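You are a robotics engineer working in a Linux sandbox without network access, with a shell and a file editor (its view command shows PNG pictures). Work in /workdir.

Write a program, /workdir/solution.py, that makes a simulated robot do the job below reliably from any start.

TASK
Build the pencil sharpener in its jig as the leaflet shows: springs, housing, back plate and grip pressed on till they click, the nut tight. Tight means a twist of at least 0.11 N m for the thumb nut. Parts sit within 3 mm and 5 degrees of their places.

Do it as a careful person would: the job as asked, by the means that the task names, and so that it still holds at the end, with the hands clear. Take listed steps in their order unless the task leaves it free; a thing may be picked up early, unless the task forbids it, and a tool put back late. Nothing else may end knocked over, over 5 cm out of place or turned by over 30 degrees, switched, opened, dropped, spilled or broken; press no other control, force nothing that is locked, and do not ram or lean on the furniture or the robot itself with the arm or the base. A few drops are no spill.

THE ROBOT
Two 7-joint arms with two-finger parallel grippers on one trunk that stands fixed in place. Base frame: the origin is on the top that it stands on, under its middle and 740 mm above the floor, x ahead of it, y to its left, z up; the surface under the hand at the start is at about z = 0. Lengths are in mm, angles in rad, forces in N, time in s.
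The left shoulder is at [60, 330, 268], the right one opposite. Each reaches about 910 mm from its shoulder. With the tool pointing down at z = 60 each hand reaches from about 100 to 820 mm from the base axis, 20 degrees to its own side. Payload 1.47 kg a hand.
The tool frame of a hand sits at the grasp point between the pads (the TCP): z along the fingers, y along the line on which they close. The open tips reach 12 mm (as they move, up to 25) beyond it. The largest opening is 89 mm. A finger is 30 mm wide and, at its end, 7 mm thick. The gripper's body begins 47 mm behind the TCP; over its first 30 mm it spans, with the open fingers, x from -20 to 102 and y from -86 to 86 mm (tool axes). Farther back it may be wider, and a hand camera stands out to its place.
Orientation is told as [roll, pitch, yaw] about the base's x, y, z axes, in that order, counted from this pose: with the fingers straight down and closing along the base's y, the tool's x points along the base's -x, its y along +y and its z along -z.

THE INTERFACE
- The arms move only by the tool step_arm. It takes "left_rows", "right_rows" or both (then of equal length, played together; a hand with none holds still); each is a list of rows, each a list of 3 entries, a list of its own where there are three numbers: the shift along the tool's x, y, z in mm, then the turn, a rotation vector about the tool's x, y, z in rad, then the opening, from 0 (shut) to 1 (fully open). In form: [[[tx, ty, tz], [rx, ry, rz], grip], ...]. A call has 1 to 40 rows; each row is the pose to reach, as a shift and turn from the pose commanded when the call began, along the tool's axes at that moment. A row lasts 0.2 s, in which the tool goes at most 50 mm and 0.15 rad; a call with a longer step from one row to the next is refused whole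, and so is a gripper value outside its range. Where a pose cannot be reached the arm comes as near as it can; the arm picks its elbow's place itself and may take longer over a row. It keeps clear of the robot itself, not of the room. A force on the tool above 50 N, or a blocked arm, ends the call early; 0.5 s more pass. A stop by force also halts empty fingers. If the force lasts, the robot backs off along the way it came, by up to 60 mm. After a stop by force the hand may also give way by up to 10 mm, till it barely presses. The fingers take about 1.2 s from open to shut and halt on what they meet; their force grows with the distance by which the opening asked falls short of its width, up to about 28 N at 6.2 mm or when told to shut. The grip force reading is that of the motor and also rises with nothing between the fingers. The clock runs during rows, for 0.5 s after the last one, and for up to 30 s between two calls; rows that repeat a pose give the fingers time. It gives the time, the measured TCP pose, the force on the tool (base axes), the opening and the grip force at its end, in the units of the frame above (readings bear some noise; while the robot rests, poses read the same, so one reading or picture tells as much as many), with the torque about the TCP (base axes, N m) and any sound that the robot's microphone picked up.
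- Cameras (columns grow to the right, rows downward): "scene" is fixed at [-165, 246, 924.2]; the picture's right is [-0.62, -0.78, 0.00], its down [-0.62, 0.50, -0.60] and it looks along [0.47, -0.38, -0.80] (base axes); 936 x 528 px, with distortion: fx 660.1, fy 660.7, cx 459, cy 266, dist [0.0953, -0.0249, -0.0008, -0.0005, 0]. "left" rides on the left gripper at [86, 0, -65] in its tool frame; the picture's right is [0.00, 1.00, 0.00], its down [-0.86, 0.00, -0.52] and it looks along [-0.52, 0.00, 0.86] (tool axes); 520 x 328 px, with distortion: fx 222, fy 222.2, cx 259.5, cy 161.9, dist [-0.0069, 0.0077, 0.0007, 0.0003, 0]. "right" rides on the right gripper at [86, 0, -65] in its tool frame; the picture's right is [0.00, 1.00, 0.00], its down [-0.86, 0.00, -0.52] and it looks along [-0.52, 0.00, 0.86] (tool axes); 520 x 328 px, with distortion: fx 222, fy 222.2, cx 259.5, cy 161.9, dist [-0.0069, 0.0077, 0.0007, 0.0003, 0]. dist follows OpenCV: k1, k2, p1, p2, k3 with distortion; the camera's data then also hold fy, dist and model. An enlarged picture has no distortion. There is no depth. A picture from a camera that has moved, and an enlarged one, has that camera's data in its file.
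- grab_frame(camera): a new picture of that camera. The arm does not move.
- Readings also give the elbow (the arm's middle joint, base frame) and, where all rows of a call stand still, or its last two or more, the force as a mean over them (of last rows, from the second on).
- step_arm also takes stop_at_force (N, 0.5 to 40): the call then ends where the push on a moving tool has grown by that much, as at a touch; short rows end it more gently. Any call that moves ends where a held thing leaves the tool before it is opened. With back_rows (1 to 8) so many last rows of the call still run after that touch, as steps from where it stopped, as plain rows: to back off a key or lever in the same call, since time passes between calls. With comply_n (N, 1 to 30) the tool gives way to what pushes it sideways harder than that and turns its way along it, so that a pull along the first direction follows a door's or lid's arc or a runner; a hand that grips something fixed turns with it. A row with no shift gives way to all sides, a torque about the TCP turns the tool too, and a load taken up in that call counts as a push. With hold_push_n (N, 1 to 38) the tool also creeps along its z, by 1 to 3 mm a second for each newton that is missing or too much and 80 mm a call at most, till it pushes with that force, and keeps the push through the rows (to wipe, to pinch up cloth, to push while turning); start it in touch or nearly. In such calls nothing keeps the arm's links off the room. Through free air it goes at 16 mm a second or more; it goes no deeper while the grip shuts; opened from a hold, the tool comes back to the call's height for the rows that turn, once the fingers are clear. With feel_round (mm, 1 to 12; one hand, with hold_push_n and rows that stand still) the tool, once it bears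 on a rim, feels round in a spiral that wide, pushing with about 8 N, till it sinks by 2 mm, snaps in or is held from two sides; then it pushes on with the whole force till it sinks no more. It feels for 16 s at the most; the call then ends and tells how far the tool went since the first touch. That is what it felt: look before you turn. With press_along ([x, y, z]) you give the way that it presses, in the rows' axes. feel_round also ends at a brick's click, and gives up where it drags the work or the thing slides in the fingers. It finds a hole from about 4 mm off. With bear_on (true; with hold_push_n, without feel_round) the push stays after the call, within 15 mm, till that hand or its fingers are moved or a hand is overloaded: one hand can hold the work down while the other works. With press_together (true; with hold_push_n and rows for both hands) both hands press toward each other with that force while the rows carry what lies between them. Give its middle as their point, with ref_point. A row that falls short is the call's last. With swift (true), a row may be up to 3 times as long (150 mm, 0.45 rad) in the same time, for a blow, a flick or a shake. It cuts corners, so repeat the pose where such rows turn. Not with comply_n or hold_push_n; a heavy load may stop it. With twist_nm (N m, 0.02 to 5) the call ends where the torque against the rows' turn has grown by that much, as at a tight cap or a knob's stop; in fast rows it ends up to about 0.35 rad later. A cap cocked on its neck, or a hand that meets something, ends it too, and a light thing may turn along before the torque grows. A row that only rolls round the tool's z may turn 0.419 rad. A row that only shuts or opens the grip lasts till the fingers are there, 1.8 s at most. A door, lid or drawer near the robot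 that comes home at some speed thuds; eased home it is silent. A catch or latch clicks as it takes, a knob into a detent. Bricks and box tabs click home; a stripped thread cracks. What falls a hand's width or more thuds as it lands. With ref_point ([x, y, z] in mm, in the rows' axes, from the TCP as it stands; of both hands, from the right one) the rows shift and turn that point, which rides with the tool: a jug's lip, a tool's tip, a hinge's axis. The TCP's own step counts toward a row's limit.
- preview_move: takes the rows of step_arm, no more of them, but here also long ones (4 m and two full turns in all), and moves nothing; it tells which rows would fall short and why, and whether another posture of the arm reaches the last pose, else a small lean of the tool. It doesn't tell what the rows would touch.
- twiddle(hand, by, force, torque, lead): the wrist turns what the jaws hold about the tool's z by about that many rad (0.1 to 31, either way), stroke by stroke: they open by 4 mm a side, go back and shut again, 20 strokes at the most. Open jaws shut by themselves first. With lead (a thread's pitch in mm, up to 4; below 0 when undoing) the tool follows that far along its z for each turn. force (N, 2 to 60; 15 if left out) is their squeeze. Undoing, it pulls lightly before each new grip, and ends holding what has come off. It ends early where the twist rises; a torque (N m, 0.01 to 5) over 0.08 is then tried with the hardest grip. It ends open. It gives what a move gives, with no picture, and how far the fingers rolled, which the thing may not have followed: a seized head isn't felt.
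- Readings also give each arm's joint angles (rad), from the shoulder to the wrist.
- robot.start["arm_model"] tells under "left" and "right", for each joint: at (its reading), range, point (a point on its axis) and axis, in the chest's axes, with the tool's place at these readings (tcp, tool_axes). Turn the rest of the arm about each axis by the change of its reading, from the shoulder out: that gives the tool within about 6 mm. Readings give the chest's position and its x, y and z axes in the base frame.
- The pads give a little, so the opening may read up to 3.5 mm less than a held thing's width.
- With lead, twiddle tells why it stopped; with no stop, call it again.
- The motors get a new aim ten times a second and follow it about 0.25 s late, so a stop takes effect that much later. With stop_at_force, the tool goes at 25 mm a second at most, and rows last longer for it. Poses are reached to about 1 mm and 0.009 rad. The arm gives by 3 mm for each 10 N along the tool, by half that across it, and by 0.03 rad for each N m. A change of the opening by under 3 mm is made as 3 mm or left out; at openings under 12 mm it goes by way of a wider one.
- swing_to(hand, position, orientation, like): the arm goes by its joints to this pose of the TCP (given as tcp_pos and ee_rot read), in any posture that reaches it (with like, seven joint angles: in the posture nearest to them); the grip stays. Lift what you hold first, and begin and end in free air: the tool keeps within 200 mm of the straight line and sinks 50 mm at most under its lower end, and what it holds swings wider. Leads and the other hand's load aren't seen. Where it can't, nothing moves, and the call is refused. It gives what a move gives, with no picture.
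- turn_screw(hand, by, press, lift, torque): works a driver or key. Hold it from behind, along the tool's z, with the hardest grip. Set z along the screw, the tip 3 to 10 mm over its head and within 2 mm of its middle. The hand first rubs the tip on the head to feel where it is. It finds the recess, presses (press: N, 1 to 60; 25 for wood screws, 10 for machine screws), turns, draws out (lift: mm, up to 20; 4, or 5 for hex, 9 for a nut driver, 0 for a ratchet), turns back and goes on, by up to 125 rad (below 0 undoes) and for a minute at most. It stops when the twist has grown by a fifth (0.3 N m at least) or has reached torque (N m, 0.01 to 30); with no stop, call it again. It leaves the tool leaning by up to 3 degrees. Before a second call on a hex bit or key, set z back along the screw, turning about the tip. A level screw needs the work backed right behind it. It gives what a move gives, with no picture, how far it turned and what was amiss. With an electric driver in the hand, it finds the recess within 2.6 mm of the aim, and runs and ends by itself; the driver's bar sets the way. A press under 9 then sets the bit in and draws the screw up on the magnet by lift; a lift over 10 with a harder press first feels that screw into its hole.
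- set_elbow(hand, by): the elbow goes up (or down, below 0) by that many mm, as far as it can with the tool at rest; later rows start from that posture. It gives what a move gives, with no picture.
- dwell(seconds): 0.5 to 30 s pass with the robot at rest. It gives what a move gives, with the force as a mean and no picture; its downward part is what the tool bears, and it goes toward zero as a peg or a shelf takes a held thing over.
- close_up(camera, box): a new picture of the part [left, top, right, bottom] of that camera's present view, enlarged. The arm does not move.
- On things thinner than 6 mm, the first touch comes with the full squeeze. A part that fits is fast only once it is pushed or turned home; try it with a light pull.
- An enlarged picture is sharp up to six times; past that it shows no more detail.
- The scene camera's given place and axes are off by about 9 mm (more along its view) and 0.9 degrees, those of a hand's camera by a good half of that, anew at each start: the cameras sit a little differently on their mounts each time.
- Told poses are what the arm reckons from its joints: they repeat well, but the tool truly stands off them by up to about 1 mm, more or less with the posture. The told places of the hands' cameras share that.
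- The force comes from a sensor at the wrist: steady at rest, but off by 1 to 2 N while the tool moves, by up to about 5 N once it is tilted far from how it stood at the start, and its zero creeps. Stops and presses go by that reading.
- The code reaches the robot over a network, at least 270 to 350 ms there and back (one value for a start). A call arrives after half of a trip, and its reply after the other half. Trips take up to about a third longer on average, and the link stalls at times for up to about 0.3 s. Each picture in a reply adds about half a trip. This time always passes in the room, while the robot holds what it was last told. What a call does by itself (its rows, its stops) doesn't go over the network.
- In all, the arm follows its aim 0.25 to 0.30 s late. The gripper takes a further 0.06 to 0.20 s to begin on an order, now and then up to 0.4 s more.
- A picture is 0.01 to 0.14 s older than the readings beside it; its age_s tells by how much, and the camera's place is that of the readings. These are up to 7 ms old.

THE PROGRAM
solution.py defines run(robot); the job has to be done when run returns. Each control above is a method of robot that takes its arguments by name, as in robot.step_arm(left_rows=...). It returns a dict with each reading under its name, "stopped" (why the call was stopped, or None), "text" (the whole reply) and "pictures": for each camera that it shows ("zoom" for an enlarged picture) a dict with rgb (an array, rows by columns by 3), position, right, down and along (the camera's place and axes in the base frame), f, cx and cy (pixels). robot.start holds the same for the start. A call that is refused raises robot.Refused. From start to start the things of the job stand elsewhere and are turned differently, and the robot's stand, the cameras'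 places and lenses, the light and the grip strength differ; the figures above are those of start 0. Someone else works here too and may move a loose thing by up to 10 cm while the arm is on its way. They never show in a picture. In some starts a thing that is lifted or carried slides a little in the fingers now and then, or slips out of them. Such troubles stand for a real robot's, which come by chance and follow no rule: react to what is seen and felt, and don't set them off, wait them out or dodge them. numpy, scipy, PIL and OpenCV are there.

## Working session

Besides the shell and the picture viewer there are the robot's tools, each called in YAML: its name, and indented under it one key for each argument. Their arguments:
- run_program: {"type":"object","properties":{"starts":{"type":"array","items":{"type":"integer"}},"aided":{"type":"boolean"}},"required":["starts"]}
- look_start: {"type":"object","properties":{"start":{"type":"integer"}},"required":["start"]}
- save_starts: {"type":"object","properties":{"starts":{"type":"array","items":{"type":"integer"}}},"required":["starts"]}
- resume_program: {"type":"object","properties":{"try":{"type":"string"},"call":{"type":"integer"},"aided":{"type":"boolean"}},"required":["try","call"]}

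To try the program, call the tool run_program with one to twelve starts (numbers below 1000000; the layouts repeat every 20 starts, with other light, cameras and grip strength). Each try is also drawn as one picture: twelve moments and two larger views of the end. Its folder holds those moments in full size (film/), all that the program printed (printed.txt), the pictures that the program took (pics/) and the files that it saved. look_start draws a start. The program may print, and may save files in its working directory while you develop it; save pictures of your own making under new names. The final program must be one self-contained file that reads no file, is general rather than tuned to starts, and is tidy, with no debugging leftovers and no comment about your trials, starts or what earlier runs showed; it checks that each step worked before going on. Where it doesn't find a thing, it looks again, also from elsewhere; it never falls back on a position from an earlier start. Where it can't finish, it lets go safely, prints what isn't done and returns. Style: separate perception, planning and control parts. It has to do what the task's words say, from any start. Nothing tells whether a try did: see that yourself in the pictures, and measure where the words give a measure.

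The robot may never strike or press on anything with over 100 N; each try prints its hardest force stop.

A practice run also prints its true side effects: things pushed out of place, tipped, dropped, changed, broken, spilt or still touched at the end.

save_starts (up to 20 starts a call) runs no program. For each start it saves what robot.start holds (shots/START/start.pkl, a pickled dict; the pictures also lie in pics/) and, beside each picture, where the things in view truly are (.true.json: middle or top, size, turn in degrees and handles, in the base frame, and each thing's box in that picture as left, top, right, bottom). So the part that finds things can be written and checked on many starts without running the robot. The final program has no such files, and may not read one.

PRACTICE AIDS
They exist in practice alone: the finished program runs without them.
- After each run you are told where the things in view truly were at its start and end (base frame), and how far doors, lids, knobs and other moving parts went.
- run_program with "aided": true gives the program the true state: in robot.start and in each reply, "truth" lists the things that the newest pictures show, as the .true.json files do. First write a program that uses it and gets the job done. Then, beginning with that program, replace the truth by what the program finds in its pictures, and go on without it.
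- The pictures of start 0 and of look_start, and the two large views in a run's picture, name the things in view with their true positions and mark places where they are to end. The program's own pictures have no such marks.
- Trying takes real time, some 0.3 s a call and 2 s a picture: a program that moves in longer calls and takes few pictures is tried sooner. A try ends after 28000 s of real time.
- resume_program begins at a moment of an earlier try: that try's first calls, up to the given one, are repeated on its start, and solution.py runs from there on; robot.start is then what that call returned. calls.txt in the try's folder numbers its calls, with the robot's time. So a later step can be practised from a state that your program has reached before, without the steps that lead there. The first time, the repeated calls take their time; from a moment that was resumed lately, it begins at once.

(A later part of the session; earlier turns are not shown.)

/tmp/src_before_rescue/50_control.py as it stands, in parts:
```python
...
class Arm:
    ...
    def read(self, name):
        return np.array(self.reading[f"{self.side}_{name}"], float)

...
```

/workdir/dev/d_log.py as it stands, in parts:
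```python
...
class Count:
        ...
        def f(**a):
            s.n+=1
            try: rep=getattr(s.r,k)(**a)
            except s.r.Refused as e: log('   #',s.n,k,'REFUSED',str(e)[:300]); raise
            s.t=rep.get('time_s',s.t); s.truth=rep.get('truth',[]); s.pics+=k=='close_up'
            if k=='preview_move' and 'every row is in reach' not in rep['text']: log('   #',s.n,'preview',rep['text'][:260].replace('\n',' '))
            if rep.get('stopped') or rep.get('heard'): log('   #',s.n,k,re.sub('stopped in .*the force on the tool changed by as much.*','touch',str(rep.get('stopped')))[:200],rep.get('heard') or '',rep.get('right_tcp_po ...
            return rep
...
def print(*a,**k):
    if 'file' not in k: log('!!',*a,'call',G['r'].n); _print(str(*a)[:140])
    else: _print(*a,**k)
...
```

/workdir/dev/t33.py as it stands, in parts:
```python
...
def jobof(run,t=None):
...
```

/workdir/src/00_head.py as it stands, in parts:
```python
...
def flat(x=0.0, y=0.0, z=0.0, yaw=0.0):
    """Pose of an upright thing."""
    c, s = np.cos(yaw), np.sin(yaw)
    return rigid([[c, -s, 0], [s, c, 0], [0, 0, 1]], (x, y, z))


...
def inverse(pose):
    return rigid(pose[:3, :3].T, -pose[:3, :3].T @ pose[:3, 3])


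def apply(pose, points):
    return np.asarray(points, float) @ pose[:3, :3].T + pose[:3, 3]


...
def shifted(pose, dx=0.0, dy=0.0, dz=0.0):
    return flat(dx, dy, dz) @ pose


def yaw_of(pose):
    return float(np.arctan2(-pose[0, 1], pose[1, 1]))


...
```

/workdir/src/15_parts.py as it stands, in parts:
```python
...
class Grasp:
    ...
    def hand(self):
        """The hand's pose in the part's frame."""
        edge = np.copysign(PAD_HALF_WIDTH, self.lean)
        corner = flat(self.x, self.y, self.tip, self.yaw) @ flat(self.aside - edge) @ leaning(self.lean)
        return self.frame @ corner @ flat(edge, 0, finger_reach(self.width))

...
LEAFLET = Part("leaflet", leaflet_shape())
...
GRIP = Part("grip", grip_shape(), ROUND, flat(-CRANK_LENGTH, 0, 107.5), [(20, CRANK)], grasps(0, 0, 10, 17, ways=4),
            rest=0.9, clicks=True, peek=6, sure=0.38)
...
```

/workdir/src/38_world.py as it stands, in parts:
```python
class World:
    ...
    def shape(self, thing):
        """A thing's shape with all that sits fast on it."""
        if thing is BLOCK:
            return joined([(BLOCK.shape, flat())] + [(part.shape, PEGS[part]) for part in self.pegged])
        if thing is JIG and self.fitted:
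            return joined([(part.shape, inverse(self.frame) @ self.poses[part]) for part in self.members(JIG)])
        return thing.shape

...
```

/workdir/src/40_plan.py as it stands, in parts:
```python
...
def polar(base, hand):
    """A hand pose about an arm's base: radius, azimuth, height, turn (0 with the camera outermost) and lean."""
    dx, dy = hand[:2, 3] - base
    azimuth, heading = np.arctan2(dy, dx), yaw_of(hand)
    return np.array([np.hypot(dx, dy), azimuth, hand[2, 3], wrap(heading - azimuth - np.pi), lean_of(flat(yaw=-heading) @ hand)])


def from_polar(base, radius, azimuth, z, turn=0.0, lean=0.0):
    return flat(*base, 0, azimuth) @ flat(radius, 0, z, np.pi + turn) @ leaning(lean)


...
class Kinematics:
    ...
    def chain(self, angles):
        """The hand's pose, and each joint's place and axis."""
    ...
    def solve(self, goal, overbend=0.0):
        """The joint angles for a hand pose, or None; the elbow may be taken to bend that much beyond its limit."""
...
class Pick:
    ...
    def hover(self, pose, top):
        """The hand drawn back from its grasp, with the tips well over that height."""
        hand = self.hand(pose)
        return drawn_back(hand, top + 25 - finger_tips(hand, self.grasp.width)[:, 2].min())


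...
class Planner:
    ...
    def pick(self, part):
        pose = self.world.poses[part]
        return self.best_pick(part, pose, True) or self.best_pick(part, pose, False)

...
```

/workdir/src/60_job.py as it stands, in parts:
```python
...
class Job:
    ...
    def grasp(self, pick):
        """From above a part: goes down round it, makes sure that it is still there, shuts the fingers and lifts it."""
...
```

run_program:
  starts: [123,143,107,108,109,114,120,122,124,125,136,132]
  aided: true

```text
start 123: the program ran to its end; ended at 1878 s after 1021 calls; force stops 0; side effects: pressed on wallx- with the arm or base; picture: runs/046_start123/film.png
truly, at the start (base frame, mm): chuck middle [252.0, 318.0, 23.0], turned -142.0 degrees; front plate middle [505.0, 284.0, 29.0], turned -137.0 degrees; bush middle [144.0, 262.0, 7.0], turned -142.0 degrees; spindle middle [192.0, -9.0, 44.0], turned -122.0 degrees; fluted roller middle [164.0, -53.0, 26.0], turned -122.0 degrees; ring gear middle [48.0, 163.0, 4.0], turned -94.0 degrees; clear drawer middle [296.0, 243.0, 27.0], turned -98.0 degrees; collar middle [166.0, 62.0, 4.0], turned -124.0 degrees; crank middle [-35.0, 91.0, 12.0], turned -103.0 degrees; feed spring middle [140.0, -91.0, 27.0], turned -122.0 degrees; feed spring middle [116.0, -129.0, 27.0], turned -122.0 degrees; housing middle [520.0, 411.0, 26.0], turned -150.0 degrees; back plate middle [413.0, 197.0, 6.0], turned -11.0 degrees; thumb nut middle [-90.0, -119.0, 7.0], turned -143.0 degrees; crank grip middle [13.0, -145.0, 13.0], turned -169.0 degrees; leaflet middle [535.0, 36.0, 133.0], turned -142.0 degrees
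truly, at the end (base frame, mm): chuck middle [272.0, 124.0, 33.0], turned -135.0 degrees; front plate middle [247.0, 149.0, 52.0], turned -135.0 degrees; clear drawer middle [228.0, 169.0, 50.0], turned -135.0 degrees; collar middle [266.0, 131.0, 95.0], turned 80.0 degrees; crank middle [250.0, 146.0, 112.0], turned 134.0 degrees; housing middle [247.0, 149.0, 57.0], turned -135.0 degrees; back plate middle [247.0, 149.0, 86.0], turned -135.0 degrees; thumb nut middle [265.0, 131.0, 115.0], turned 50.0 degrees; crank grip middle [13.0, -145.0, 13.0], turned -169.0 degrees; pegged block middle [156.0, -66.0, 12.0], turned -122.0 degrees
Setback in 'fit the drawer': the part slipped out of the fingers.
Setback in 'fit the housing': the housing has slid in the fingers.
Setback in 'fit the crank': the part slipped out of the fingers.
Setback in 'fit the grip': a move of the right arm ended early: stopped in row 1 (right hand): the arm was blocked (forearm on something out
Setback in 'fit the grip': a move of the right arm ended early: stopped in row 6 (right hand): the arm was blocked (forearm on something out
Setback in 'fit the grip': a move of the right arm ended early: stopped in row 1 (right hand): the arm was blocked (forearm on something out
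Setback in 'fit the grip': a move of the right arm ended early: stopped in row 2 (right hand): the arm was blocked (forearm on something out
Setback in 'fit the grip': a move of the right arm ended early: stopped in row 1 (right hand): the arm was blocked (forearm on something out
Setback in 'fit the grip': a move of the right arm ended early: stopped in row 1 (right hand): the arm was blocked (forearm on something out
Setback in 'fit the grip': a move of the right arm ended early: stopped in row 1 (right hand): the arm was blocked (forearm on something out
Setback in 'fit the grip': a move of the right arm ended early: stopped in row 1 (right hand): the arm was blocked (forearm on something out
Setback in 'fit the grip': a move of the right arm ended early: stopped in row 1 (right hand): the arm was blocked (forearm on something out
Setback in 'fit the grip': a move of the right arm ended early: stopped in row 2 (right hand): the arm was blocked (forearm on something out
Stopped: can't fit the grip

start 143: the program ran to its end; ended at 1783 s after 1067 calls; force stops 0; side effects: pressed on wallx- with the arm or base; picture: runs/046_start143/film.png
truly, at the start (base frame, mm): chuck middle [252.0, 318.0, 23.0], turned -142.0 degrees; front plate middle [505.0, 284.0, 29.0], turned -137.0 degrees; bush middle [144.0, 262.0, 7.0], turned -142.0 degrees; spindle middle [192.0, -9.0, 44.0], turned -122.0 degrees; ring gear middle [48.0, 163.0, 4.0], turned -94.0 degrees; clear drawer middle [296.0, 243.0, 27.0], turned -98.0 degrees; collar middle [166.0, 62.0, 4.0], turned -124.0 degrees; crank middle [-35.0, 91.0, 12.0], turned -103.0 degrees; feed spring middle [140.0, -91.0, 27.0], turned -122.0 degrees; feed spring middle [116.0, -129.0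, 27.0], turned -122.0 degrees; housing middle [520.0, 411.0, 26.0], turned -150.0 degrees; back plate middle [413.0, 197.0, 6.0], turned -11.0 degrees; thumb nut middle [-90.0, -119.0, 7.0], turned -143.0 degrees; crank grip middle [13.0, -145.0, 13.0], turned -169.0 degrees; leaflet middle [535.0, 36.0, 133.0], turned -142.0 degrees; pegged block middle [156.0, -65.0, 12.0], turned -122.0 degrees
truly, at the end (base frame, mm): chuck middle [272.0, 124.0, 33.0], turned -135.0 degrees; front plate middle [247.0, 149.0, 52.0], turned -135.0 degrees; clear drawer middle [228.0, 169.0, 50.0], turned -135.0 degrees; collar middle [266.0, 131.0, 95.0], turned 78.0 degrees; crank middle [250.0, 145.0, 112.0], turned 135.0 degrees; housing middle [247.0, 149.0, 57.0], turned -135.0 degrees; back plate middle [247.0, 149.0, 86.0], turned -135.0 degrees; thumb nut middle [265.0, 130.0, 114.0], turned 45.0 degrees; crank grip middle [13.0, -145.0, 13.0], turned -169.0 degrees; leaflet middle [535.0, 36.0, 133.0], turned -142.0 degrees; pegged block middle [156.0, -66.0, 12.0], turned -122.0 degrees
Setback in 'fit the bush': the bush catches on something.
Setback in 'fit the ring gear': the ring gear isn't where it was.
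Setback in 'fit the grip': a move of the right arm ended early: stopped in row 1 (right hand): the arm was blocked (forearm on something out
Setback in 'fit the grip': a move of the right arm ended early: stopped in row 6 (right hand): the arm was blocked; the commanded pose is no
Setback in 'fit the grip': a move of the right arm ended early: stopped in row 2 (right hand): the arm was blocked (forearm on something out
Setback in 'fit the grip': a move of the right arm ended early: stopped in row 1 (right hand): the arm was blocked (forearm on something out
Setback in 'fit the grip': a move of the right arm ended early: stopped in row 6 (right hand): the arm was blocked (forearm on something out
Setback in 'fit the grip': a move of the right arm ended early: stopped in row 6 (right hand): the arm was blocked (forearm on something out
Setback in 'fit the grip': a move of the right arm ended early: stopped in row 6 (right hand): the arm was blocked (forearm on something out
Setback in 'fit the grip': a move of the right arm ended early: stopped in row 6 (right hand): the arm was blocked (forearm on something out
Setback in 'fit the grip': a move of the right arm ended early: stopped in row 2 (right hand): the arm was blocked (forearm on something out
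Setback in 'fit the grip': a move of the right arm ended early: stopped in row 1 (right hand): the arm was blocked (forearm on something out
Stopped: can't fit the grip

start 107: the program ran to its end; ended at 2050 s after 1119 calls; force stops 0; side effects: none; picture: runs/046_start107/film.png
truly, at the start (base frame, mm): chuck middle [137.0, 16.0, 23.0], turned -72.0 degrees; front plate middle [135.0, 215.0, 29.0], turned -78.0 degrees; bush middle [284.0, -141.0, 7.0], turned -81.0 degrees; spindle middle [403.0, -212.0, 44.0], turned -113.0 degrees; fluted roller middle [383.0, -260.0, 26.0], turned -113.0 degrees; ring gear middle [71.0, -223.0, 4.0], turned -74.0 degrees; clear drawer middle [67.0, 123.0, 27.0], turned -119.0 degrees; collar middle [222.0, -189.0, 4.0], turned -129.0 degrees; crank middle [250.0, -253.0, 12.0], turned -117.0 degrees; feed spring middle [366.0, -301.0, 27.0], turned -113.0 degrees; feed spring middle [348.0, -343.0, 27.0], turned -113.0 degrees; housing middle [331.0, 302.0, 26.0], turned -78.0 degrees; back plate middle [293.0, 131.0, 6.0], turned 1.0 degrees; leaflet middle [558.0, 30.0, 133.0], turned -90.0 degrees; pegged block middle [377.0, -273.0, 12.0], turned -113.0 degrees
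truly, at the end (base frame, mm): chuck middle [255.0, -70.0, 33.0], turned -90.0 degrees; front plate middle [221.0, -70.0, 52.0], turned -90.0 degrees; bush middle [247.0, -70.0, 38.0], turned -104.0 degrees; spindle middle [403.0, -212.0, 44.0], turned -113.0 degrees; fluted roller middle [383.0, -260.0, 26.0], turned -113.0 degrees; ring gear middle [71.0, -223.0, 4.0], turned -74.0 degrees; clear drawer middle [193.0, 73.0, 21.0], turned -60.0 degrees; collar middle [222.0, -189.0, 4.0], turned -129.0 degrees; crank middle [250.0, -253.0, 12.0], turned -117.0 degrees; feed spring middle [263.0, -53.0, 46.0], turned -160.0 degrees; feed spring middle [230.0, -86.0, 46.0], turned -155.0 degrees; housing middle [331.0, 302.0, 26.0], turned -78.0 degrees; back plate middle [293.0, 131.0, 6.0], turned 1.0 degrees; thumb nut middle [74.0, -403.0, 7.0], turned -100.0 degrees; crank grip middle [139.0, -388.0, 13.0], turned -95.0 degrees; leaflet middle [558.0, 30.0, 133.0], turned -90.0 degrees
Setback in 'fit the bush': dropped on purpose.
Setback in 'fit the drawer': the part slipped out of the fingers.
Setback in 'fit the drawer': the drawer isn't where it was.
Setback in 'fit the drawer': the drawer isn't where it was.
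Setback in 'fit the drawer': the drawer isn't where it was.
Setback in 'fit the drawer': the drawer isn't where it was.
Setback in 'fit the drawer': the drawer isn't where it was.
Setback in 'fit the drawer': the drawer isn't where it was.
Setback in 'fit the drawer': the drawer isn't where it was.
Setback in 'fit the drawer': the drawer isn't where it was.
Setback in 'fit the drawer': the drawer isn't where it was.
Stopped: can't fit the drawer

start 108: the program ran to its end; ended at 1672 s after 861 calls; force stops 0; side effects: none; picture: runs/046_start108/film.png
truly, at the start (base frame, mm): chuck middle [169.0, -10.0, 23.0], turned -91.0 degrees; front plate middle [211.0, 184.0, 29.0], turned -73.0 degrees; bush middle [147.0, -149.0, 7.0], turned -54.0 degrees; spindle middle [312.0, -240.0, 44.0], turned -79.0 degrees; fluted roller middle [321.0, -291.0, 26.0], turned -79.0 degrees; ring gear middle [137.0, -243.0, 4.0], turned -51.0 degrees; clear drawer middle [173.0, 70.0, 27.0], turned -118.0 degrees; collar middle [253.0, -303.0, 4.0], turned -107.0 degrees; crank middle [240.0, -436.0, 12.0], turned -98.0 degrees; feed spring middle [330.0, -335.0, 27.0], turned -79.0 degrees; feed spring middle [338.0, -379.0, 27.0], turned -79.0 degrees; housing middle [278.0, 280.0, 26.0], turned -88.0 degrees; back plate middle [310.0, 41.0, 6.0], turned -3.0 degrees; thumb nut middle [125.0, -406.0, 7.0], turned -81.0 degrees; crank grip middle [327.0, -499.0, 13.0], turned -56.0 degrees; leaflet middle [524.0, -123.0, 133.0], turned -84.0 degrees
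truly, at the end (base frame, mm): chuck middle [304.0, -120.0, 33.0], turned -90.0 degrees; front plate middle [271.0, -120.0, 52.0], turned -90.0 degrees; bush middle [296.0, -120.0, 38.0], turned -68.0 degrees; spindle middle [263.0, -224.0, 13.0], turned 3.0 degrees; fluted roller middle [321.0, -291.0, 26.0], turned -79.0 degrees; ring gear middle [137.0, -243.0, 4.0], turned -51.0 degrees; clear drawer middle [243.0, -120.0, 50.0], turned -90.0 degrees; collar middle [253.0, -303.0, 4.0], turned -107.0 degrees; crank middle [240.0, -436.0, 12.0], turned -98.0 degrees; feed spring middle [312.0, -104.0, 46.0], turned 172.0 degrees; feed spring middle [280.0, -137.0, 46.0], turned -114.0 degrees; housing middle [278.0, 280.0, 26.0], turned -88.0 degrees; back plate middle [310.0, 41.0, 6.0], turned -3.0 degrees; thumb nut middle [125.0, -406.0, 7.0], turned -81.0 degrees; crank grip middle [327.0, -499.0, 13.0], turned -56.0 degrees; leaflet middle [524.0, -123.0, 133.0], turned -84.0 degrees
Setback in 'fit the front plate': the part slipped out of the fingers.
Setback in 'fit the front plate': a swing of the right arm ended early: stopped (right hand): the held thing left the tool; the commanded po
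Setback in 'fit the front plate': the part slipped out of the fingers.
Setback in 'fit the front plate': a swing of the right arm ended early: stopped (right hand): the held thing left the tool; the commanded po
Setback in 'fit the front plate': the part slipped out of the fingers.
Setback in 'fit the front plate': the front plate isn't where it was.
Setback in 'fit the spring 1': dropped on purpose.
Setback in 'fit the drawer': dropped on purpose.
Setback in 'fit the spindle': dropped on purpose.
Setback in 'fit the spindle': the spindle isn't where it was.
Setback in 'fit the spindle': the spindle isn't where it was.
Setback in 'fit the spindle': the spindle isn't where it was.
Stopped: the spindle is nowhere to be seen

start 109: the program ran to its end; ended at 2646 s after 1534 calls; force stops 0; side effects: none; picture: runs/046_start109/film.png
truly, at the start (base frame, mm): chuck middle [125.0, -40.0, 23.0], turned -82.0 degrees; front plate middle [188.0, 111.0, 29.0], turned -98.0 degrees; bush middle [124.0, -271.0, 7.0], turned -87.0 degrees; spindle middle [308.0, -315.0, 44.0], turned -81.0 degrees; fluted roller middle [316.0, -365.0, 26.0], turned -81.0 degrees; ring gear middle [167.0, -411.0, 4.0], turned -40.0 degrees; clear drawer middle [177.0, 31.0, 27.0], turned -91.0 degrees; collar middle [193.0, -294.0, 4.0], turned -94.0 degrees; crank middle [211.0, -529.0, 12.0], turned -89.0 degrees; feed spring middle [323.0, -410.0, 27.0], turned -81.0 degrees; feed spring middle [329.0, -454.0, 27.0], turned -81.0 degrees; housing middle [163.0, 212.0, 26.0], turned -104.0 degrees; back plate middle [283.0, -21.0, 6.0], turned -21.0 degrees; thumb nut middle [337.0, -526.0, 7.0], turned -91.0 degrees; crank grip middle [153.0, -578.0,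 13.0], turned -79.0 degrees; leaflet middle [516.0, -199.0, 133.0], turned -81.0 degrees
truly, at the end (base frame, mm): chuck middle [255.0, -170.0, 33.0], turned -90.0 degrees; front plate middle [221.0, -170.0, 52.0], turned -90.0 degrees; spindle middle [243.0, -170.0, 77.0], turned 180.0 degrees; fluted roller middle [201.0, -166.0, 32.0], turned -23.0 degrees; collar middle [246.0, -170.0, 95.0], turned 176.0 degrees; crank middle [224.0, -170.0, 111.0], turned 179.0 degrees; feed spring middle [263.0, -153.0, 46.0], turned -111.0 degrees; feed spring middle [230.0, -186.0, 46.0], turned -104.0 degrees; housing middle [221.0, -170.0, 57.0], turned -90.0 degrees; back plate middle [221.0, -170.0, 86.0], turned -90.0 degrees; thumb nut middle [245.0, -170.0, 115.0], turned -150.0 degrees; crank grip middle [199.0, -170.0, 119.0], turned -10.0 degrees; leaflet middle [516.0, -199.0, 133.0], turned -81.0 degrees; pegged block middle [318.0, -380.0, 12.0], turned -81.0 degrees
Setback in 'fit the bush': dropped on purpose.
Setback in 'fit the bush': the bush isn't where it was.
Setback in 'fit the bush': the bush isn't where it was.
Setback in 'fit the bush': a move of the right arm ended early: stopped in row 12 (right hand): the arm was blocked (forearm on something ou
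Setback in 'fit the bush': the bush catches on something.
Setback in 'fit the spindle': dropped on purpose.
Setback in 'fit the roller': the roller met something above its seat.
Setback in 'fit the roller': the roller catches on something.
Setback in 'fit the roller': the roller catches on something.
Setback in 'fit the roller': the roller catches on something.
Setback in 'fit the roller': the roller catches on something.
Setback in 'fit the ring gear': dropped on purpose.
The sharpener is built.

start 114: the program ran to its end; ended at 1053 s after 612 calls; force stops 0; side effects: none; picture: runs/046_start114/film.png
truly, at the start (base frame, mm): chuck middle [129.0, -24.0, 23.0], turned -82.0 degrees; front plate middle [129.0, 113.0, 29.0], turned -96.0 degrees; bush middle [154.0, -90.0, 7.0], turned -122.0 degrees; spindle middle [322.0, -275.0, 44.0], turned -76.0 degrees; fluted roller middle [334.0, -325.0, 26.0], turned -76.0 degrees; ring gear middle [118.0, -207.0, 4.0], turned -47.0 degrees; clear drawer middle [208.0, -4.0, 27.0], turned -102.0 degrees; collar middle [231.0, -319.0, 4.0], turned -68.0 degrees; crank middle [163.0, -340.0, 12.0], turned -80.0 degrees; feed spring middle [344.0, -369.0, 27.0], turned -76.0 degrees; feed spring middle [355.0, -413.0, 27.0], turned -76.0 degrees; housing middle [268.0, 279.0, 26.0], turned -92.0 degrees; back plate middle [304.0, 64.0, 6.0], turned -12.0 degrees; crank grip middle [426.0, -454.0, 13.0], turned -118.0 degrees; leaflet middle [528.0, -58.0, 133.0], turned -98.0 degrees; pegged block middle [337.0, -340.0, 12.0], turned -76.0 degrees
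truly, at the end (base frame, mm): chuck middle [304.0, -120.0, 33.0], turned -90.0 degrees; front plate middle [269.0, -120.0, 52.0], turned -90.0 degrees; bush middle [296.0, -120.0, 38.0], turned -157.0 degrees; spindle middle [267.0, -126.0, 71.0], turned -153.0 degrees; fluted roller middle [333.0, -325.0, 26.0], turned -76.0 degrees; ring gear middle [118.0, -207.0, 4.0], turned -47.0 degrees; clear drawer middle [241.0, -120.0, 50.0], turned -90.0 degrees; collar middle [231.0, -319.0, 4.0], turned -68.0 degrees; crank middle [163.0, -340.0, 12.0], turned -80.0 degrees; feed spring middle [313.0, -103.0, 46.0], turned -114.0 degrees; feed spring middle [279.0, -136.0, 46.0], turned -111.0 degrees; housing middle [268.0, 279.0, 26.0], turned -92.0 degrees; back plate middle [304.0, 64.0, 6.0], turned -12.0 degrees; thumb nut middle [244.0, -503.0, 7.0], turned -128.0 degrees; crank grip middle [426.0, -454.0, 13.0], turned -118.0 degrees; leaflet middle [528.0, -58.0, 133.0], turned -98.0 degrees
Setback in 'fit the chuck': the chuck isn't where it was.
Setback in 'fit the spindle': dropped on purpose.
Setback in 'fit the spindle': there is no way to take the spindle.
Setback in 'fit the spindle': there is no way to take the spindle.
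Setback in 'fit the spindle': the spindle isn't where it was.
Stopped: the spindle is nowhere to be seen

start 120: the program ran to its end; ended at 941 s after 557 calls; force stops 0; side effects: none; picture: runs/046_start120/film.png
truly, at the start (base frame, mm): chuck middle [200.0, -7.0, 23.0], turned -58.0 degrees; front plate middle [379.0, 164.0, 29.0], turned -106.0 degrees; bush middle [273.0, -282.0, 7.0], turned -95.0 degrees; spindle middle [336.0, -254.0, 44.0], turned -87.0 degrees; fluted roller middle [338.0, -306.0, 26.0], turned -87.0 degrees; ring gear middle [260.0, -343.0, 4.0], turned -83.0 degrees; clear drawer middle [203.0, 78.0, 27.0], turned -80.0 degrees; collar middle [144.0, -174.0, 4.0], turned -107.0 degrees; crank middle [219.0, -442.0, 12.0], turned -128.0 degrees; feed spring middle [341.0, -351.0, 27.0], turned -87.0 degrees; feed spring middle [343.0, -396.0, 27.0], turned -87.0 degrees; back plate middle [314.0, 9.0, 6.0], turned -16.0 degrees; crank grip middle [378.0, -509.0, 13.0], turned -99.0 degrees; leaflet middle [540.0, -252.0, 133.0], turned -76.0 degrees; pegged block middle [339.0, -321.0, 12.0], turned -87.0 degrees
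truly, at the end (base frame, mm): chuck middle [305.0, -120.0, 33.0], turned -90.0 degrees; front plate middle [270.0, -120.0, 52.0], turned -90.0 degrees; bush middle [296.0, -120.0, 38.0], turned -67.0 degrees; spindle middle [299.0, -118.0, 77.0], turned 34.0 degrees; fluted roller middle [384.0, -168.0, 14.0], turned -3.0 degrees; ring gear middle [260.0, -343.0, 4.0], turned -83.0 degrees; clear drawer middle [241.0, -120.0, 50.0], turned -90.0 degrees; collar middle [144.0, -174.0, 4.0], turned -107.0 degrees; crank middle [219.0, -442.0, 12.0], turned -128.0 degrees; feed spring middle [313.0, -103.0, 46.0], turned 159.0 degrees; feed spring middle [280.0, -136.0, 46.0], turned -117.0 degrees; back plate middle [314.0, 9.0, 6.0], turned -16.0 degrees; thumb nut middle [127.0, -483.0, 7.0], turned -94.0 degrees; crank grip middle [378.0, -509.0, 13.0], turned -99.0 degrees; leaflet middle [540.0, -252.0, 133.0], turned -76.0 degrees; pegged block middle [339.0, -321.0, 12.0], turned -87.0 degrees
Setback in 'fit the spring 1': dropped on purpose.
Setback in 'fit the drawer': dropped on purpose.
Setback in 'fit the spindle': dropped on purpose.
Setback in 'fit the roller': the roller met something above its seat.
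Setback in 'fit the roller': the roller met something above its seat.
Setback in 'fit the roller': the roller met something above its seat.
Setback in 'fit the roller': the roller met something above its seat.
Setback in 'fit the roller': the roller met something above its seat.
Setback in 'fit the roller': the roller met something above its seat.
Setback in 'fit the roller': the roller met something above its seat.
Setback in 'fit the roller': the roller met something above its seat.
Setback in 'fit the roller': the roller met something above its seat.
Setback in 'fit the roller': the roller met something above its seat.
Stopped: can't fit the roller

start 122: the program ran to its end; ended at 2573 s after 1369 calls; force stops 0; side effects: none; picture: runs/046_start122/film.png
truly, at the start (base frame, mm): chuck middle [138.0, -131.0, 23.0], turned -72.0 degrees; front plate middle [144.0, 110.0, 29.0], turned -92.0 degrees; bush middle [138.0, -225.0, 7.0], turned -92.0 degrees; spindle middle [317.0, -342.0, 44.0], turned -83.0 degrees; fluted roller middle [323.0, -393.0, 26.0], turned -83.0 degrees; ring gear middle [216.0, -411.0, 4.0], turned -48.0 degrees; clear drawer middle [125.0, -54.0, 27.0], turned -68.0 degrees; collar middle [231.0, -295.0, 4.0], turned -122.0 degrees; crank middle [134.0, -427.0, 12.0], turned -70.0 degrees; feed spring middle [328.0, -438.0, 27.0], turned -83.0 degrees; feed spring middle [334.0, -482.0, 27.0], turned -83.0 degrees; housing middle [348.0, 213.0, 26.0], turned -78.0 degrees; back plate middle [313.0, -18.0, 6.0], turned 1.0 degrees; thumb nut middle [223.0, -570.0, 7.0], turned -74.0 degrees; crank grip middle [260.0, -486.0, 13.0], turned -81.0 degrees; leaflet middle [521.0, -139.0, 133.0], turned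 -89.0 degrees
truly, at the end (base frame, mm): chuck middle [305.0, -171.0, 33.0], turned -91.0 degrees; front plate middle [270.0, -170.0, 52.0], turned -90.0 degrees; spindle middle [299.0, -171.0, 77.0], turned 1.0 degrees; fluted roller middle [247.0, -164.0, 32.0], turned -95.0 degrees; collar middle [296.0, -171.0, 95.0], turned 154.0 degrees; crank middle [275.0, -171.0, 112.0], turned 180.0 degrees; feed spring middle [313.0, -154.0, 46.0], turned -110.0 degrees; housing middle [270.0, -170.0, 57.0], turned -90.0 degrees; back plate middle [270.0, -170.0, 86.0], turned -91.0 degrees; thumb nut middle [296.0, -171.0, 114.0], turned 178.0 degrees; crank grip middle [250.0, -171.0, 121.0], turned -114.0 degrees; leaflet middle [521.0, -139.0, 133.0], turned -89.0 degrees; pegged block middle [324.0, -408.0, 12.0], turned -83.0 degrees
Setback in 'fit the front plate': the part slipped out of the fingers.
Setback in 'fit the drawer': the part slipped out of the fingers.
Setback in 'fit the drawer': the drawer isn't seen in the fingers.
Setback in 'fit the drawer': the drawer isn't where it was.
Setback in 'fit the spindle': dropped on purpose.
Setback in 'fit the spindle': the spindle isn't where it was.
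Setback in 'fit the spindle': the spindle catches on something.
Setback in 'fit the spindle': the spindle catches on something.
Setback in 'fit the ring gear': the ring gear isn't seen in the fingers.
Setback in 'fit the back plate': dropped on purpose.
Setback in 'fit the thumb nut': dropped on purpose.
Setback in 'fit the grip': dropped on purpose.
The sharpener is built.

start 124: the program ran to its end; ended at 2154 s after 1182 calls; force stops 0; side effects: none; picture: runs/046_start124/film.png
truly, at the start (base frame, mm): chuck middle [101.0, -163.0, 23.0], turned -92.0 degrees; front plate middle [133.0, 114.0, 29.0], turned -102.0 degrees; bush middle [175.0, -228.0, 7.0], turned -80.0 degrees; spindle middle [404.0, -233.0, 44.0], turned -99.0 degrees; fluted roller middle [396.0, -284.0, 26.0], turned -99.0 degrees; ring gear middle [290.0, -324.0, 4.0], turned -40.0 degrees; clear drawer middle [126.0, -38.0, 27.0], turned -98.0 degrees; collar middle [187.0, -330.0, 4.0], turned -91.0 degrees; feed spring middle [389.0, -328.0, 27.0], turned -99.0 degrees; feed spring middle [382.0, -373.0, 27.0], turned -99.0 degrees; housing middle [319.0, 247.0, 26.0], turned -76.0 degrees; back plate middle [351.0, 14.0, 6.0], turned -24.0 degrees; thumb nut middle [340.0, -441.0, 7.0], turned -126.0 degrees; leaflet middle [549.0, -62.0, 133.0], turned -89.0 degrees; pegged block middle [393.0, -299.0, 12.0], turned -99.0 degrees
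truly, at the end (base frame, mm): chuck middle [305.0, -170.0, 33.0], turned -90.0 degrees; front plate middle [270.0, -170.0, 52.0], turned -90.0 degrees; spindle middle [292.0, -171.0, 77.0], turned -180.0 degrees; fluted roller middle [285.0, -171.0, 64.0], turned -125.0 degrees; crank middle [274.0, -170.0, 112.0], turned 179.0 degrees; feed spring middle [312.0, -153.0, 46.0], turned -147.0 degrees; housing middle [270.0, -170.0, 57.0], turned -90.0 degrees; back plate middle [270.0, -170.0, 86.0], turned -90.0 degrees; thumb nut middle [295.0, -170.0, 114.0], turned 96.0 degrees; crank grip middle [249.0, -170.0, 120.0], turned -65.0 degrees; pegged block middle [393.0, -299.0, 12.0], turned -99.0 degrees; leaflet middle [549.0, -62.0, 133.0], turned -89.0 degrees
Setback in 'fit the chuck': the chuck isn't where it was.
Setback in 'fit the chuck': dropped on purpose.
Setback in 'fit the drawer': dropped on purpose.
Setback in 'fit the spindle': dropped on purpose.
Setback in 'fit the spindle': the spindle isn't where it was.
Setback in 'turn the crank to its place': the crank doesn't stay in its place.
Setback in 'turn the crank to its place': the crank doesn't stay in its place.
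Setback in 'turn the crank to its place': a move of the right arm ended early: stopped in row 1 (right hand): the force on the tool changed 
Setback in 'turn the crank to its place': a move of the right arm ended early: stopped in row 1 (right hand): the force on the tool changed 
Setback in 'turn the crank to its place': a move of the right arm ended early: stopped in row 1 (right hand): the force on the tool changed 
Setback in 'turn the crank to its place': a move of the right arm ended early: stopped in row 1 (right hand): the force on the tool changed 
Setback in 'turn the crank to its place': a move of the right arm ended early: stopped in row 1 (right hand): the force on the tool changed 
Setback in 'turn the crank to its place': a move of the right arm ended early: stopped in row 1 (right hand): the force on the tool changed 
Setback in 'turn the crank to its place': a move of the right arm ended early: stopped in row 1 (right hand): the force on the tool changed 
The sharpener is built.

start 125: the program ran to its end; ended at 2013 s after 991 calls; force stops 0; side effects: none; picture: runs/046_start125/film.png
truly, at the start (base frame, mm): chuck middle [170.0, -14.0, 23.0], turned -75.0 degrees; front plate middle [240.0, 166.0, 29.0], turned -81.0 degrees; bush middle [110.0, -104.0, 7.0], turned -67.0 degrees; spindle middle [319.0, -236.0, 44.0], turned -87.0 degrees; fluted roller middle [322.0, -287.0, 26.0], turned -87.0 degrees; ring gear middle [139.0, -233.0, 4.0], turned -63.0 degrees; clear drawer middle [130.0, 78.0, 27.0], turned -120.0 degrees; collar middle [219.0, -269.0, 4.0], turned -74.0 degrees; feed spring middle [324.0, -332.0, 27.0], turned -87.0 degrees; feed spring middle [326.0, -377.0, 27.0], turned -87.0 degrees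; housing middle [295.0, 292.0, 26.0], turned -114.0 degrees; back plate middle [308.0, 32.0, 6.0], turned 14.0 degrees; leaflet middle [521.0, -139.0, 133.0], turned -100.0 degrees; pegged block middle [322.0, -302.0, 12.0], turned -87.0 degrees
truly, at the end (base frame, mm): chuck middle [305.0, -120.0, 33.0], turned -89.0 degrees; front plate middle [270.0, -120.0, 52.0], turned -90.0 degrees; bush middle [295.0, -120.0, 39.0], turned -115.0 degrees; spindle middle [266.0, -129.0, 72.0], turned 167.0 degrees; fluted roller middle [322.0, -287.0, 26.0], turned -87.0 degrees; ring gear middle [139.0, -233.0, 4.0], turned -63.0 degrees; clear drawer middle [241.0, -120.0, 50.0], turned -90.0 degrees; collar middle [219.0, -269.0, 4.0], turned -74.0 degrees; crank middle [184.0, -456.0, 12.0], turned -79.0 degrees; feed spring middle [312.0, -103.0, 46.0], turned -154.0 degrees; feed spring middle [280.0, -137.0, 46.0], turned -118.0 degrees; housing middle [295.0, 292.0, 26.0], turned -114.0 degrees; back plate middle [308.0, 32.0, 6.0], turned 14.0 degrees; thumb nut middle [129.0, -393.0, 7.0], turned -93.0 degrees; crank grip middle [240.0, -520.0, 13.0], turned -117.0 degrees; leaflet middle [521.0, -139.0, 133.0], turned -100.0 degrees
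Setback in 'fit the spring 1': dropped on purpose.
Setback in 'fit the bush': the bush isn't where it was.
Setback in 'fit the spindle': dropped on purpose.
Setback in 'fit the spindle': there is no way to take the spindle.
Setback in 'fit the spindle': there is no way to take the spindle.
Setback in 'fit the spindle': there is no way to take the spindle.
Setback in 'fit the spindle': there is no way to take the spindle.
Setback in 'fit the spindle': there is no way to take the spindle.
Setback in 'fit the spindle': there is no way to take the spindle.
Setback in 'fit the spindle': there is no way to take the spindle.
Setback in 'fit the spindle': there is no way to take the spindle.
Setback in 'fit the spindle': there is no way to take the spindle.
Stopped: can't fit the spindle

start 136: the program ran to its end; ended at 2857 s after 1561 calls; force stops 0; side effects: none; picture: runs/046_start136/film.png
truly, at the start (base frame, mm): chuck middle [123.0, -51.0, 23.0], turned -91.0 degrees; front plate middle [201.0, 112.0, 29.0], turned -98.0 degrees; bush middle [131.0, -281.0, 7.0], turned -92.0 degrees; spindle middle [301.0, -321.0, 44.0], turned -67.0 degrees; fluted roller middle [321.0, -369.0, 26.0], turned -67.0 degrees; ring gear middle [182.0, -389.0, 4.0], turned -69.0 degrees; clear drawer middle [223.0, -64.0, 27.0], turned -96.0 degrees; collar middle [230.0, -309.0, 4.0], turned -112.0 degrees; crank middle [76.0, -482.0, 12.0], turned -71.0 degrees; feed spring middle [339.0, -410.0, 27.0], turned -67.0 degrees; feed spring middle [356.0, -452.0, 27.0], turned -67.0 degrees; housing middle [218.0, 226.0, 26.0], turned -110.0 degrees; back plate middle [307.0, -37.0, 6.0], turned -16.0 degrees; thumb nut middle [245.0, -581.0, 7.0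], turned -75.0 degrees; crank grip middle [298.0, -527.0, 13.0], turned -114.0 degrees; leaflet middle [534.0, -263.0, 133.0], turned -87.0 degrees
truly, at the end (base frame, mm): chuck middle [255.0, -170.0, 33.0], turned -90.0 degrees; front plate middle [221.0, -170.0, 52.0], turned -90.0 degrees; spindle middle [243.0, -171.0, 77.0], turned 180.0 degrees; fluted roller middle [236.0, -171.0, 64.0], turned -76.0 degrees; collar middle [246.0, -170.0, 95.0], turned -134.0 degrees; crank middle [224.0, -171.0, 112.0], turned 180.0 degrees; feed spring middle [263.0, -154.0, 46.0], turned -97.0 degrees; feed spring middle [230.0, -187.0, 46.0], turned -90.0 degrees; housing middle [221.0, -170.0, 57.0], turned -90.0 degrees; back plate middle [221.0, -170.0, 86.0], turned -91.0 degrees; thumb nut middle [245.0, -171.0, 115.0], turned -160.0 degrees; crank grip middle [199.0, -171.0, 120.0], turned -74.0 degrees; leaflet middle [534.0, -263.0, 133.0], turned -87.0 degrees; pegged block middle [326.0, -383.0, 12.0], turned -67.0 degrees
Setback in 'fit the front plate': dropped on purpose.
Setback in 'fit the drawer': dropped on purpose.
Setback in 'fit the drawer': there is no way to take the drawer.
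Setback in 'fit the drawer': the drawer isn't where it was.
Setback in 'fit the drawer': the drawer isn't where it was.
Setback in 'fit the drawer': the drawer isn't between the fingers.
Setback in 'fit the drawer': the drawer isn't where it was.
Setback in 'fit the spindle': dropped on purpose.
The sharpener is built.

start 132: the program ran to its end; ended at 765 s after 411 calls; force stops 0; side effects: none; picture: runs/046_start132/film.png
truly, at the start (base frame, mm): chuck middle [95.0, -82.0, 23.0], turned -69.0 degrees; front plate middle [197.0, 123.0, 29.0], turned -73.0 degrees; bush middle [102.0, -201.0, 7.0], turned -123.0 degrees; spindle middle [299.0, -312.0, 44.0], turned -95.0 degrees; fluted roller middle [294.0, -363.0, 26.0], turned -95.0 degrees; ring gear middle [148.0, -403.0, 4.0], turned -55.0 degrees; clear drawer middle [189.0, -55.0, 27.0], turned -88.0 degrees; collar middle [135.0, -285.0, 4.0], turned -92.0 degrees; crank middle [208.0, -493.0, 12.0], turned -87.0 degrees; feed spring middle [290.0, -408.0, 27.0], turned -95.0 degrees; feed spring middle [286.0, -453.0, 27.0], turned -95.0 degrees; housing middle [297.0, 240.0, 26.0], turned -121.0 degrees; back plate middle [320.0, -42.0, 6.0], turned 11.0 degrees; thumb nut middle [73.0, -432.0, 7.0], turned -121.0 degrees; crank grip middle [159.0, -502.0, 13.0], turned -58.0 degrees; leaflet middle [489.0, -76.0, 133.0], turned -95.0 degrees
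truly, at the end (base frame, mm): chuck middle [255.0, -170.0, 33.0], turned -89.0 degrees; front plate middle [220.0, -171.0, 52.0], turned -90.0 degrees; bush middle [204.0, -90.0, 7.0], turned 171.0 degrees; spindle middle [299.0, -312.0, 44.0], turned -95.0 degrees; fluted roller middle [294.0, -363.0, 26.0], turned -95.0 degrees; ring gear middle [148.0, -403.0, 4.0], turned -55.0 degrees; clear drawer middle [188.0, -53.0, 27.0], turned -86.0 degrees; collar middle [125.0, -286.0, 4.0], turned -96.0 degrees; crank middle [208.0, -493.0, 12.0], turned -87.0 degrees; feed spring middle [262.0, -154.0, 46.0], turned -114.0 degrees; feed spring middle [230.0, -187.0, 46.0], turned -113.0 degrees; housing middle [297.0, 240.0, 26.0], turned -121.0 degrees; back plate middle [320.0, -42.0, 6.0], turned 11.0 degrees; thumb nut middle [73.0, -432.0, 7.0], turned -121.0 degrees; crank grip middle [159.0, -502.0, 13.0], turned -58.0 degrees; leaflet middle [489.0, -76.0, 133.0], turned -95.0 degrees
Setback in 'fit the chuck': the fingers didn't get hold of the collar.
Setback in 'fit the bush': dropped on purpose.
Setback in 'fit the bush': there is no way to take the bush.
Setback in 'fit the bush': there is no way to take the bush.
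Setback in 'fit the bush': there is no way to take the bush.
Setback in 'fit the bush': there is no way to take the bush.
Setback in 'fit the bush': there is no way to take the bush.
Setback in 'fit the bush': there is no way to take the bush.
Setback in 'fit the bush': there is no way to take the bush.
Setback in 'fit the bush': there is no way to take the bush.
Setback in 'fit the bush': there is no way to take the bush.
Stopped: can't fit the bush
```

```bash
cd /workdir; awk '/== fit the grip/,/== end/' runs/046_start143/log.txt | cut -c1-330 | head -40; grep -h "approach" runs/046_start143/log.txt | tail -8 | cut -c1-200; grep -h SHORT runs/046_*/log.txt | cut -c1-600 | head
```

```text
== fit the grip call 929 t 1597.9 real 2331 cpu 122 pics 226
   # 937 step_arm stopped in row 1 (right hand): the arm was blocked (forearm on something outside); the commanded pose is now the measured one  [12.4, -136.0, 131.8] t 1610.8
!! Setback in 'fit the grip': a move of the right arm ended early: stopped in row 1 (right hand): the arm was blocked (forearm on something outside); the commanded pose is now the measured one. call 937
   seek grip 0.68 [  12.28 -146.03]
   survey missing [] t1617.2
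   # 951 step_arm stopped in row 6 (right hand): the arm was blocked; the commanded pose is now the measured one  [10.4, -139.5, 137.5] t 1628.2
!! Setback in 'fit the grip': a move of the right arm ended early: stopped in row 6 (right hand): the arm was blocked; the commanded pose is now the measured one. call 951
   # 952 step_arm stopped in row 2 (right hand): the arm was blocked (forearm on something outside); the commanded pose is now the measured one  [10.4, -140.8, 150.0] t 1631.0
!! Setback in 'fit the grip': a move of the right arm ended early: stopped in row 2 (right hand): the arm was blocked (forearm on something outside); the commanded pose is now the measured one. call 952
   seek grip 0.63 [  11.94 -145.13]
   survey missing [] t1640.4
   # 971 step_arm stopped in row 1 (right hand): the arm was blocked (forearm on something outside); the commanded pose is now the measured one  [12.5, -138.5, 133.1] t 1655.8
!! Setback in 'fit the grip': a move of the right arm ended early: stopped in row 1 (right hand): the arm was blocked (forearm on something outside); the commanded pose is now the measured one. call 971
   seek grip 0.63 [  11.95 -145.26]
   survey missing [] t1664.5
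   # 989 step_arm stopped in row 6 (right hand): the arm was blocked (forearm on something outside); the commanded pose is now the measured one  [10.6, -138.7, 133.1] t 1678.9
!! Setback in 'fit the grip': a move of the right arm ended early: stopped in row 6 (right hand): the arm was blocked (forearm on something outside); the commanded pose is now the measured one. call 989
   seek grip 0.63 [  11.67 -145.14]
   survey missing [] t1687.7
   # 1007 step_arm stopped in row 6 (right hand): the arm was blocked (forearm on something outside); the commanded pose is now the measured one  [9.7, -138.9, 133.5] t 1702.9
!! Setback in 'fit the grip': a move of the right arm ended early: stopped in row 6 (right hand): the arm was blocked (forearm on something outside); the commanded pose is now the measured one. call 1007
   seek grip 0.62 [  11.81 -145.  ]
   survey missing [] t1711.7
   # 1025 step_arm stopped in row 6 (right hand): the arm was blocked (forearm on something outside); the commanded pose is now the measured one  [10.0, -138.9, 134.1] t 1726.1
!! Setback in 'fit the grip': a move of the right arm ended early: stopped in row 6 (right hand): the arm was blocked (forearm on something outside); the commanded pose is now the measured one. call 1025
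   seek grip 0.62 [  11.93 -145.32]
   survey missing [] t1735.0
   # 1043 step_arm stopped in row 6 (right hand): the arm was blocked (forearm on something outside); the commanded pose is now the measured one  [10.3, -138.9, 134.6] t 1748.6
!! Setback in 'fit the grip': a move of the right arm ended early: stopped in row 6 (right hand): the arm was blocked (forearm on something outside); the commanded pose is now the measured one. call 1043
   # 1044 step_arm stopped in row 2 (right hand): the arm was blocked (forearm on something outside); the commanded pose is now the measured one  [10.7, -139.8, 146.8] t 1751.5
!! Setback in 'fit the grip': a move of the right arm ended early: stopped in row 2 (right hand): the arm was blocked (forearm on something outside); the commanded pose is now the measured one. call 1044
   seek grip 0.61 [  11.94 -145.67]
   survey missing [] t1760.5
   # 1063 step_arm stopped in row 1 (right hand): the arm was blocked (forearm on something outside); the commanded pose is now the measured one  [11.1, -137.1, 131.2] t 1775.3
!! Setback in 'fit the grip': a move of the right arm ended early: stopped in row 1 (right hand): the arm was blocked (forearm on something outside); the commanded pose is now the measured one. call 1063
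!! Stopped: can't fit the grip call 1067
== end call 1067 t 1783.1 real 2547 cpu 132 pics 268
   approach right fit [282.07   0.94  57.02   1.34  -0.  ] w42 aside0.0 lean0.0 c0.3 t887.3
   approach left FETCH [465.56   0.17  98.57  -1.22  -0.  ] w58 aside0 lean0 c3.3 t951.6
   approach right fit [637.31   1.17  98.57  -1.43  -0.  ] w58 aside0.0 lean0.0 c0.4 t994.1
   approach right fit [636.54   0.98  57.21   0.39  -0.  ] w58 aside0.0 lean0.0 c0.1 t1053.4
   approach right fit [406.32   1.31  58.12   0.52  -0.  ] w18 aside0.0 lean0.0 c0.9 t1116.9
   approach left FETCH [265.05  -2.02  78.72  -2.13   0.6 ] w5 aside14 lean0.6 c6.1 t1185.9
   approach right fit [259.22   0.94  74.36   1.2   -0.  ] w18 aside0.0 lean0.0 c0.3 t1240.9
   approach right fit [259.83   2.19  63.27  -1.83  -0.  ] w24 aside0.0 lean0.0 c6.1 t1292.6
```

View /workdir/runs/046_start143/film.png

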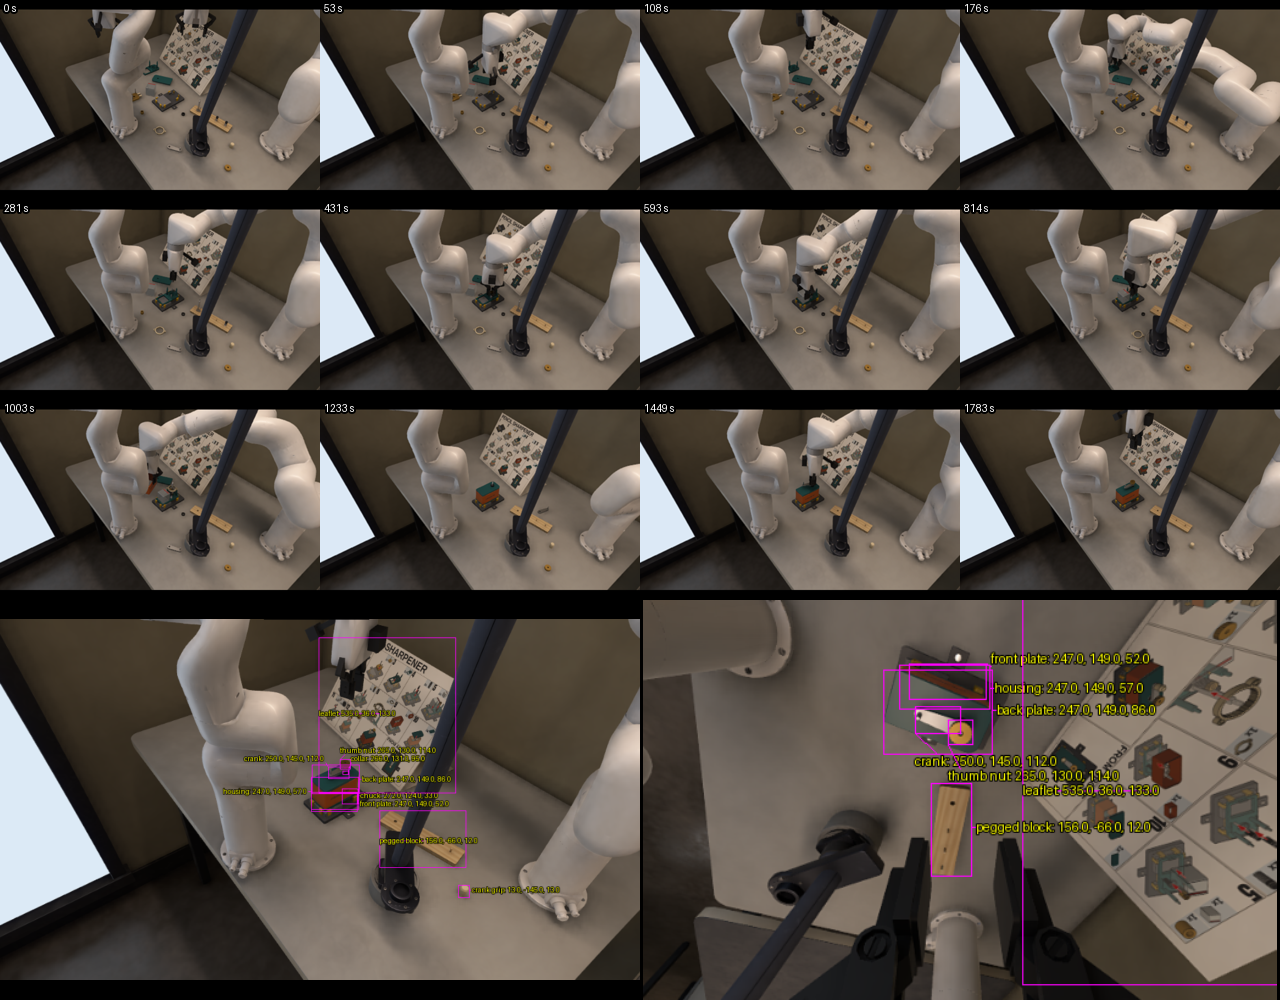

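```bash
cd /workdir && cat dev/t33.py | head -20 | cut -c1-220; ls runs/046_start143/st_*| tail -30 | tr '\n' ' '; cat > /tmp/e.py <<'EOF'
exec(open('/workdir/dev/t33.py').read().split("if __name__")[0])
import glob
t=max(float(f.split('st_')[1][:-4]) for f in glob.glob('runs/046_start143/st_*.pkl'))
j=jobof('046_start143',t); W=j.world; a=j.builder; pl=j.planner
pk=pl.pick(GRIP); pose=W.poses[GRIP]; print(pk.grasp.lean,pk.to_fit,pk.cost)
def sk(h):
    ang=a.joints.solve(h,.135)
    if ang is None: return None
    _,pts,_=a.joints.chain(ang); return polar(a.base,h).round(2),ang.round(2),apply(inverse(W.frame),pts[[1,2,3,4,5]]).round(0).tolist()
for h in (pk.hand(pose),pk.hover(pose,25),shifted(pk.hand(pose),dz=80),flat(12.4,-136,131.8,yaw_of(pk.hand(pose)))): print(sk(h))
for z in (125,175,250): print(sk(from_polar(a.base,260,1.8,z,1.3)))
print(sk(pl.parking[a])); print(sk(from_polar(a.base,260,2.19,63,-1.83)),sk(from_polar(a.base,260,2.19,180,-1.83)))
print('leaflet',(inverse(W.frame)@W.poses[LEAFLET])[:2,3], apply(inverse(W.frame)@W.poses[LEAFLET],LEAFLET.shape.corners).max(0))
EOF
python /tmp/e.py 2>&1 | cut -c1-330 | tail -14
```

```text
import sys
exec(open('/workdir/dev/show.py').read().split("if __name__")[0])
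def jobof(run,t=None):
    fs=sorted(glob.glob('runs/%s/st_*.pkl'%run),key=lambda f:float(f.split('st_')[-1][:-4]))
    if t: fs=[f for f in fs if float(f.split('st_')[-1][:-4])<=t]
    S=pickle.load(open(fs[-1],'rb'))
    class R: start=S['start']
    job=Job(R); wload(job.world,S['W']); job.planner.choose_parking(job.builder)
    for a in(job.builder,job.helper):
        a.__dict__.update(S['arms'][a.side])
        if a.side==S['arm']: job.arm=a
    return job
if __name__=='__main__':
  for run in sys.argv[1:]:
    job=jobof(run,1290 if run.endswith('106') else 1100); h=job.helper; P=job.planner
    print(run,'jig',job.world.frame[:2,3],'leaflet',job.world.poses[LEAFLET][:2,3],yaw_of(job.world.poses[LEAFLET]),'aim',polar(h.base,h.aim),h.read('joint angles') if 'left_joint angles' in h.reading else None)
    way,turn,ang=P.crank_stop()
    for p in [h.aim]+way:
        q=h.joints.solve(p); print(p[:3,3].round(),q.round(2),'elbow',h.joints.chain(q)[1][3].round(),'wrist',h.joints.chain(q)[1][5].round())
runs/046_start143/st_1042.5.pkl runs/046_start143/st_1105.3.pkl runs/046_start143/st_116.4.pkl runs/046_start143/st_1165.8.pkl runs/046_start143/st_1278.0.pkl runs/046_start143/st_1324.0.pkl runs/046_start143/st_1475.7.pkl runs/046_start143/st_1549.0.pkl runs/046_start143/st_1597.9.pkl runs/046_start143/st_160.4.pkl runs/046_start143/st_253.3.pkl runs/046_start143/st_303.9.pkl runs/046_start143/st_354.8.pkl runs/046_start143/st_559.3.pkl runs/046_start143/st_597.4.pkl runs/046_start143/st_60.9.pkl runs/046_start143/st_640.9.pkl runs/046_start143/st_683.2.pkl runs/046_start143/st_934.6.pkl Traceback (most recent call last):
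  File "/tmp/e.py", line 1, in <module>
    exec(open('/workdir/dev/t33.py').read().split("if __name__")[0])
    ~~~~^^^^^^^^^^^^^^^^^^^^^^^^^^^^^^^^^^^^^^^^^^^^^^^^^^^^^^^^^^^^
  File "<string>", line 2
    exec(open('/workdir/dev/show.py').read().split("
                                                   ^
SyntaxError: unterminated string literal (detected at line 2)
```

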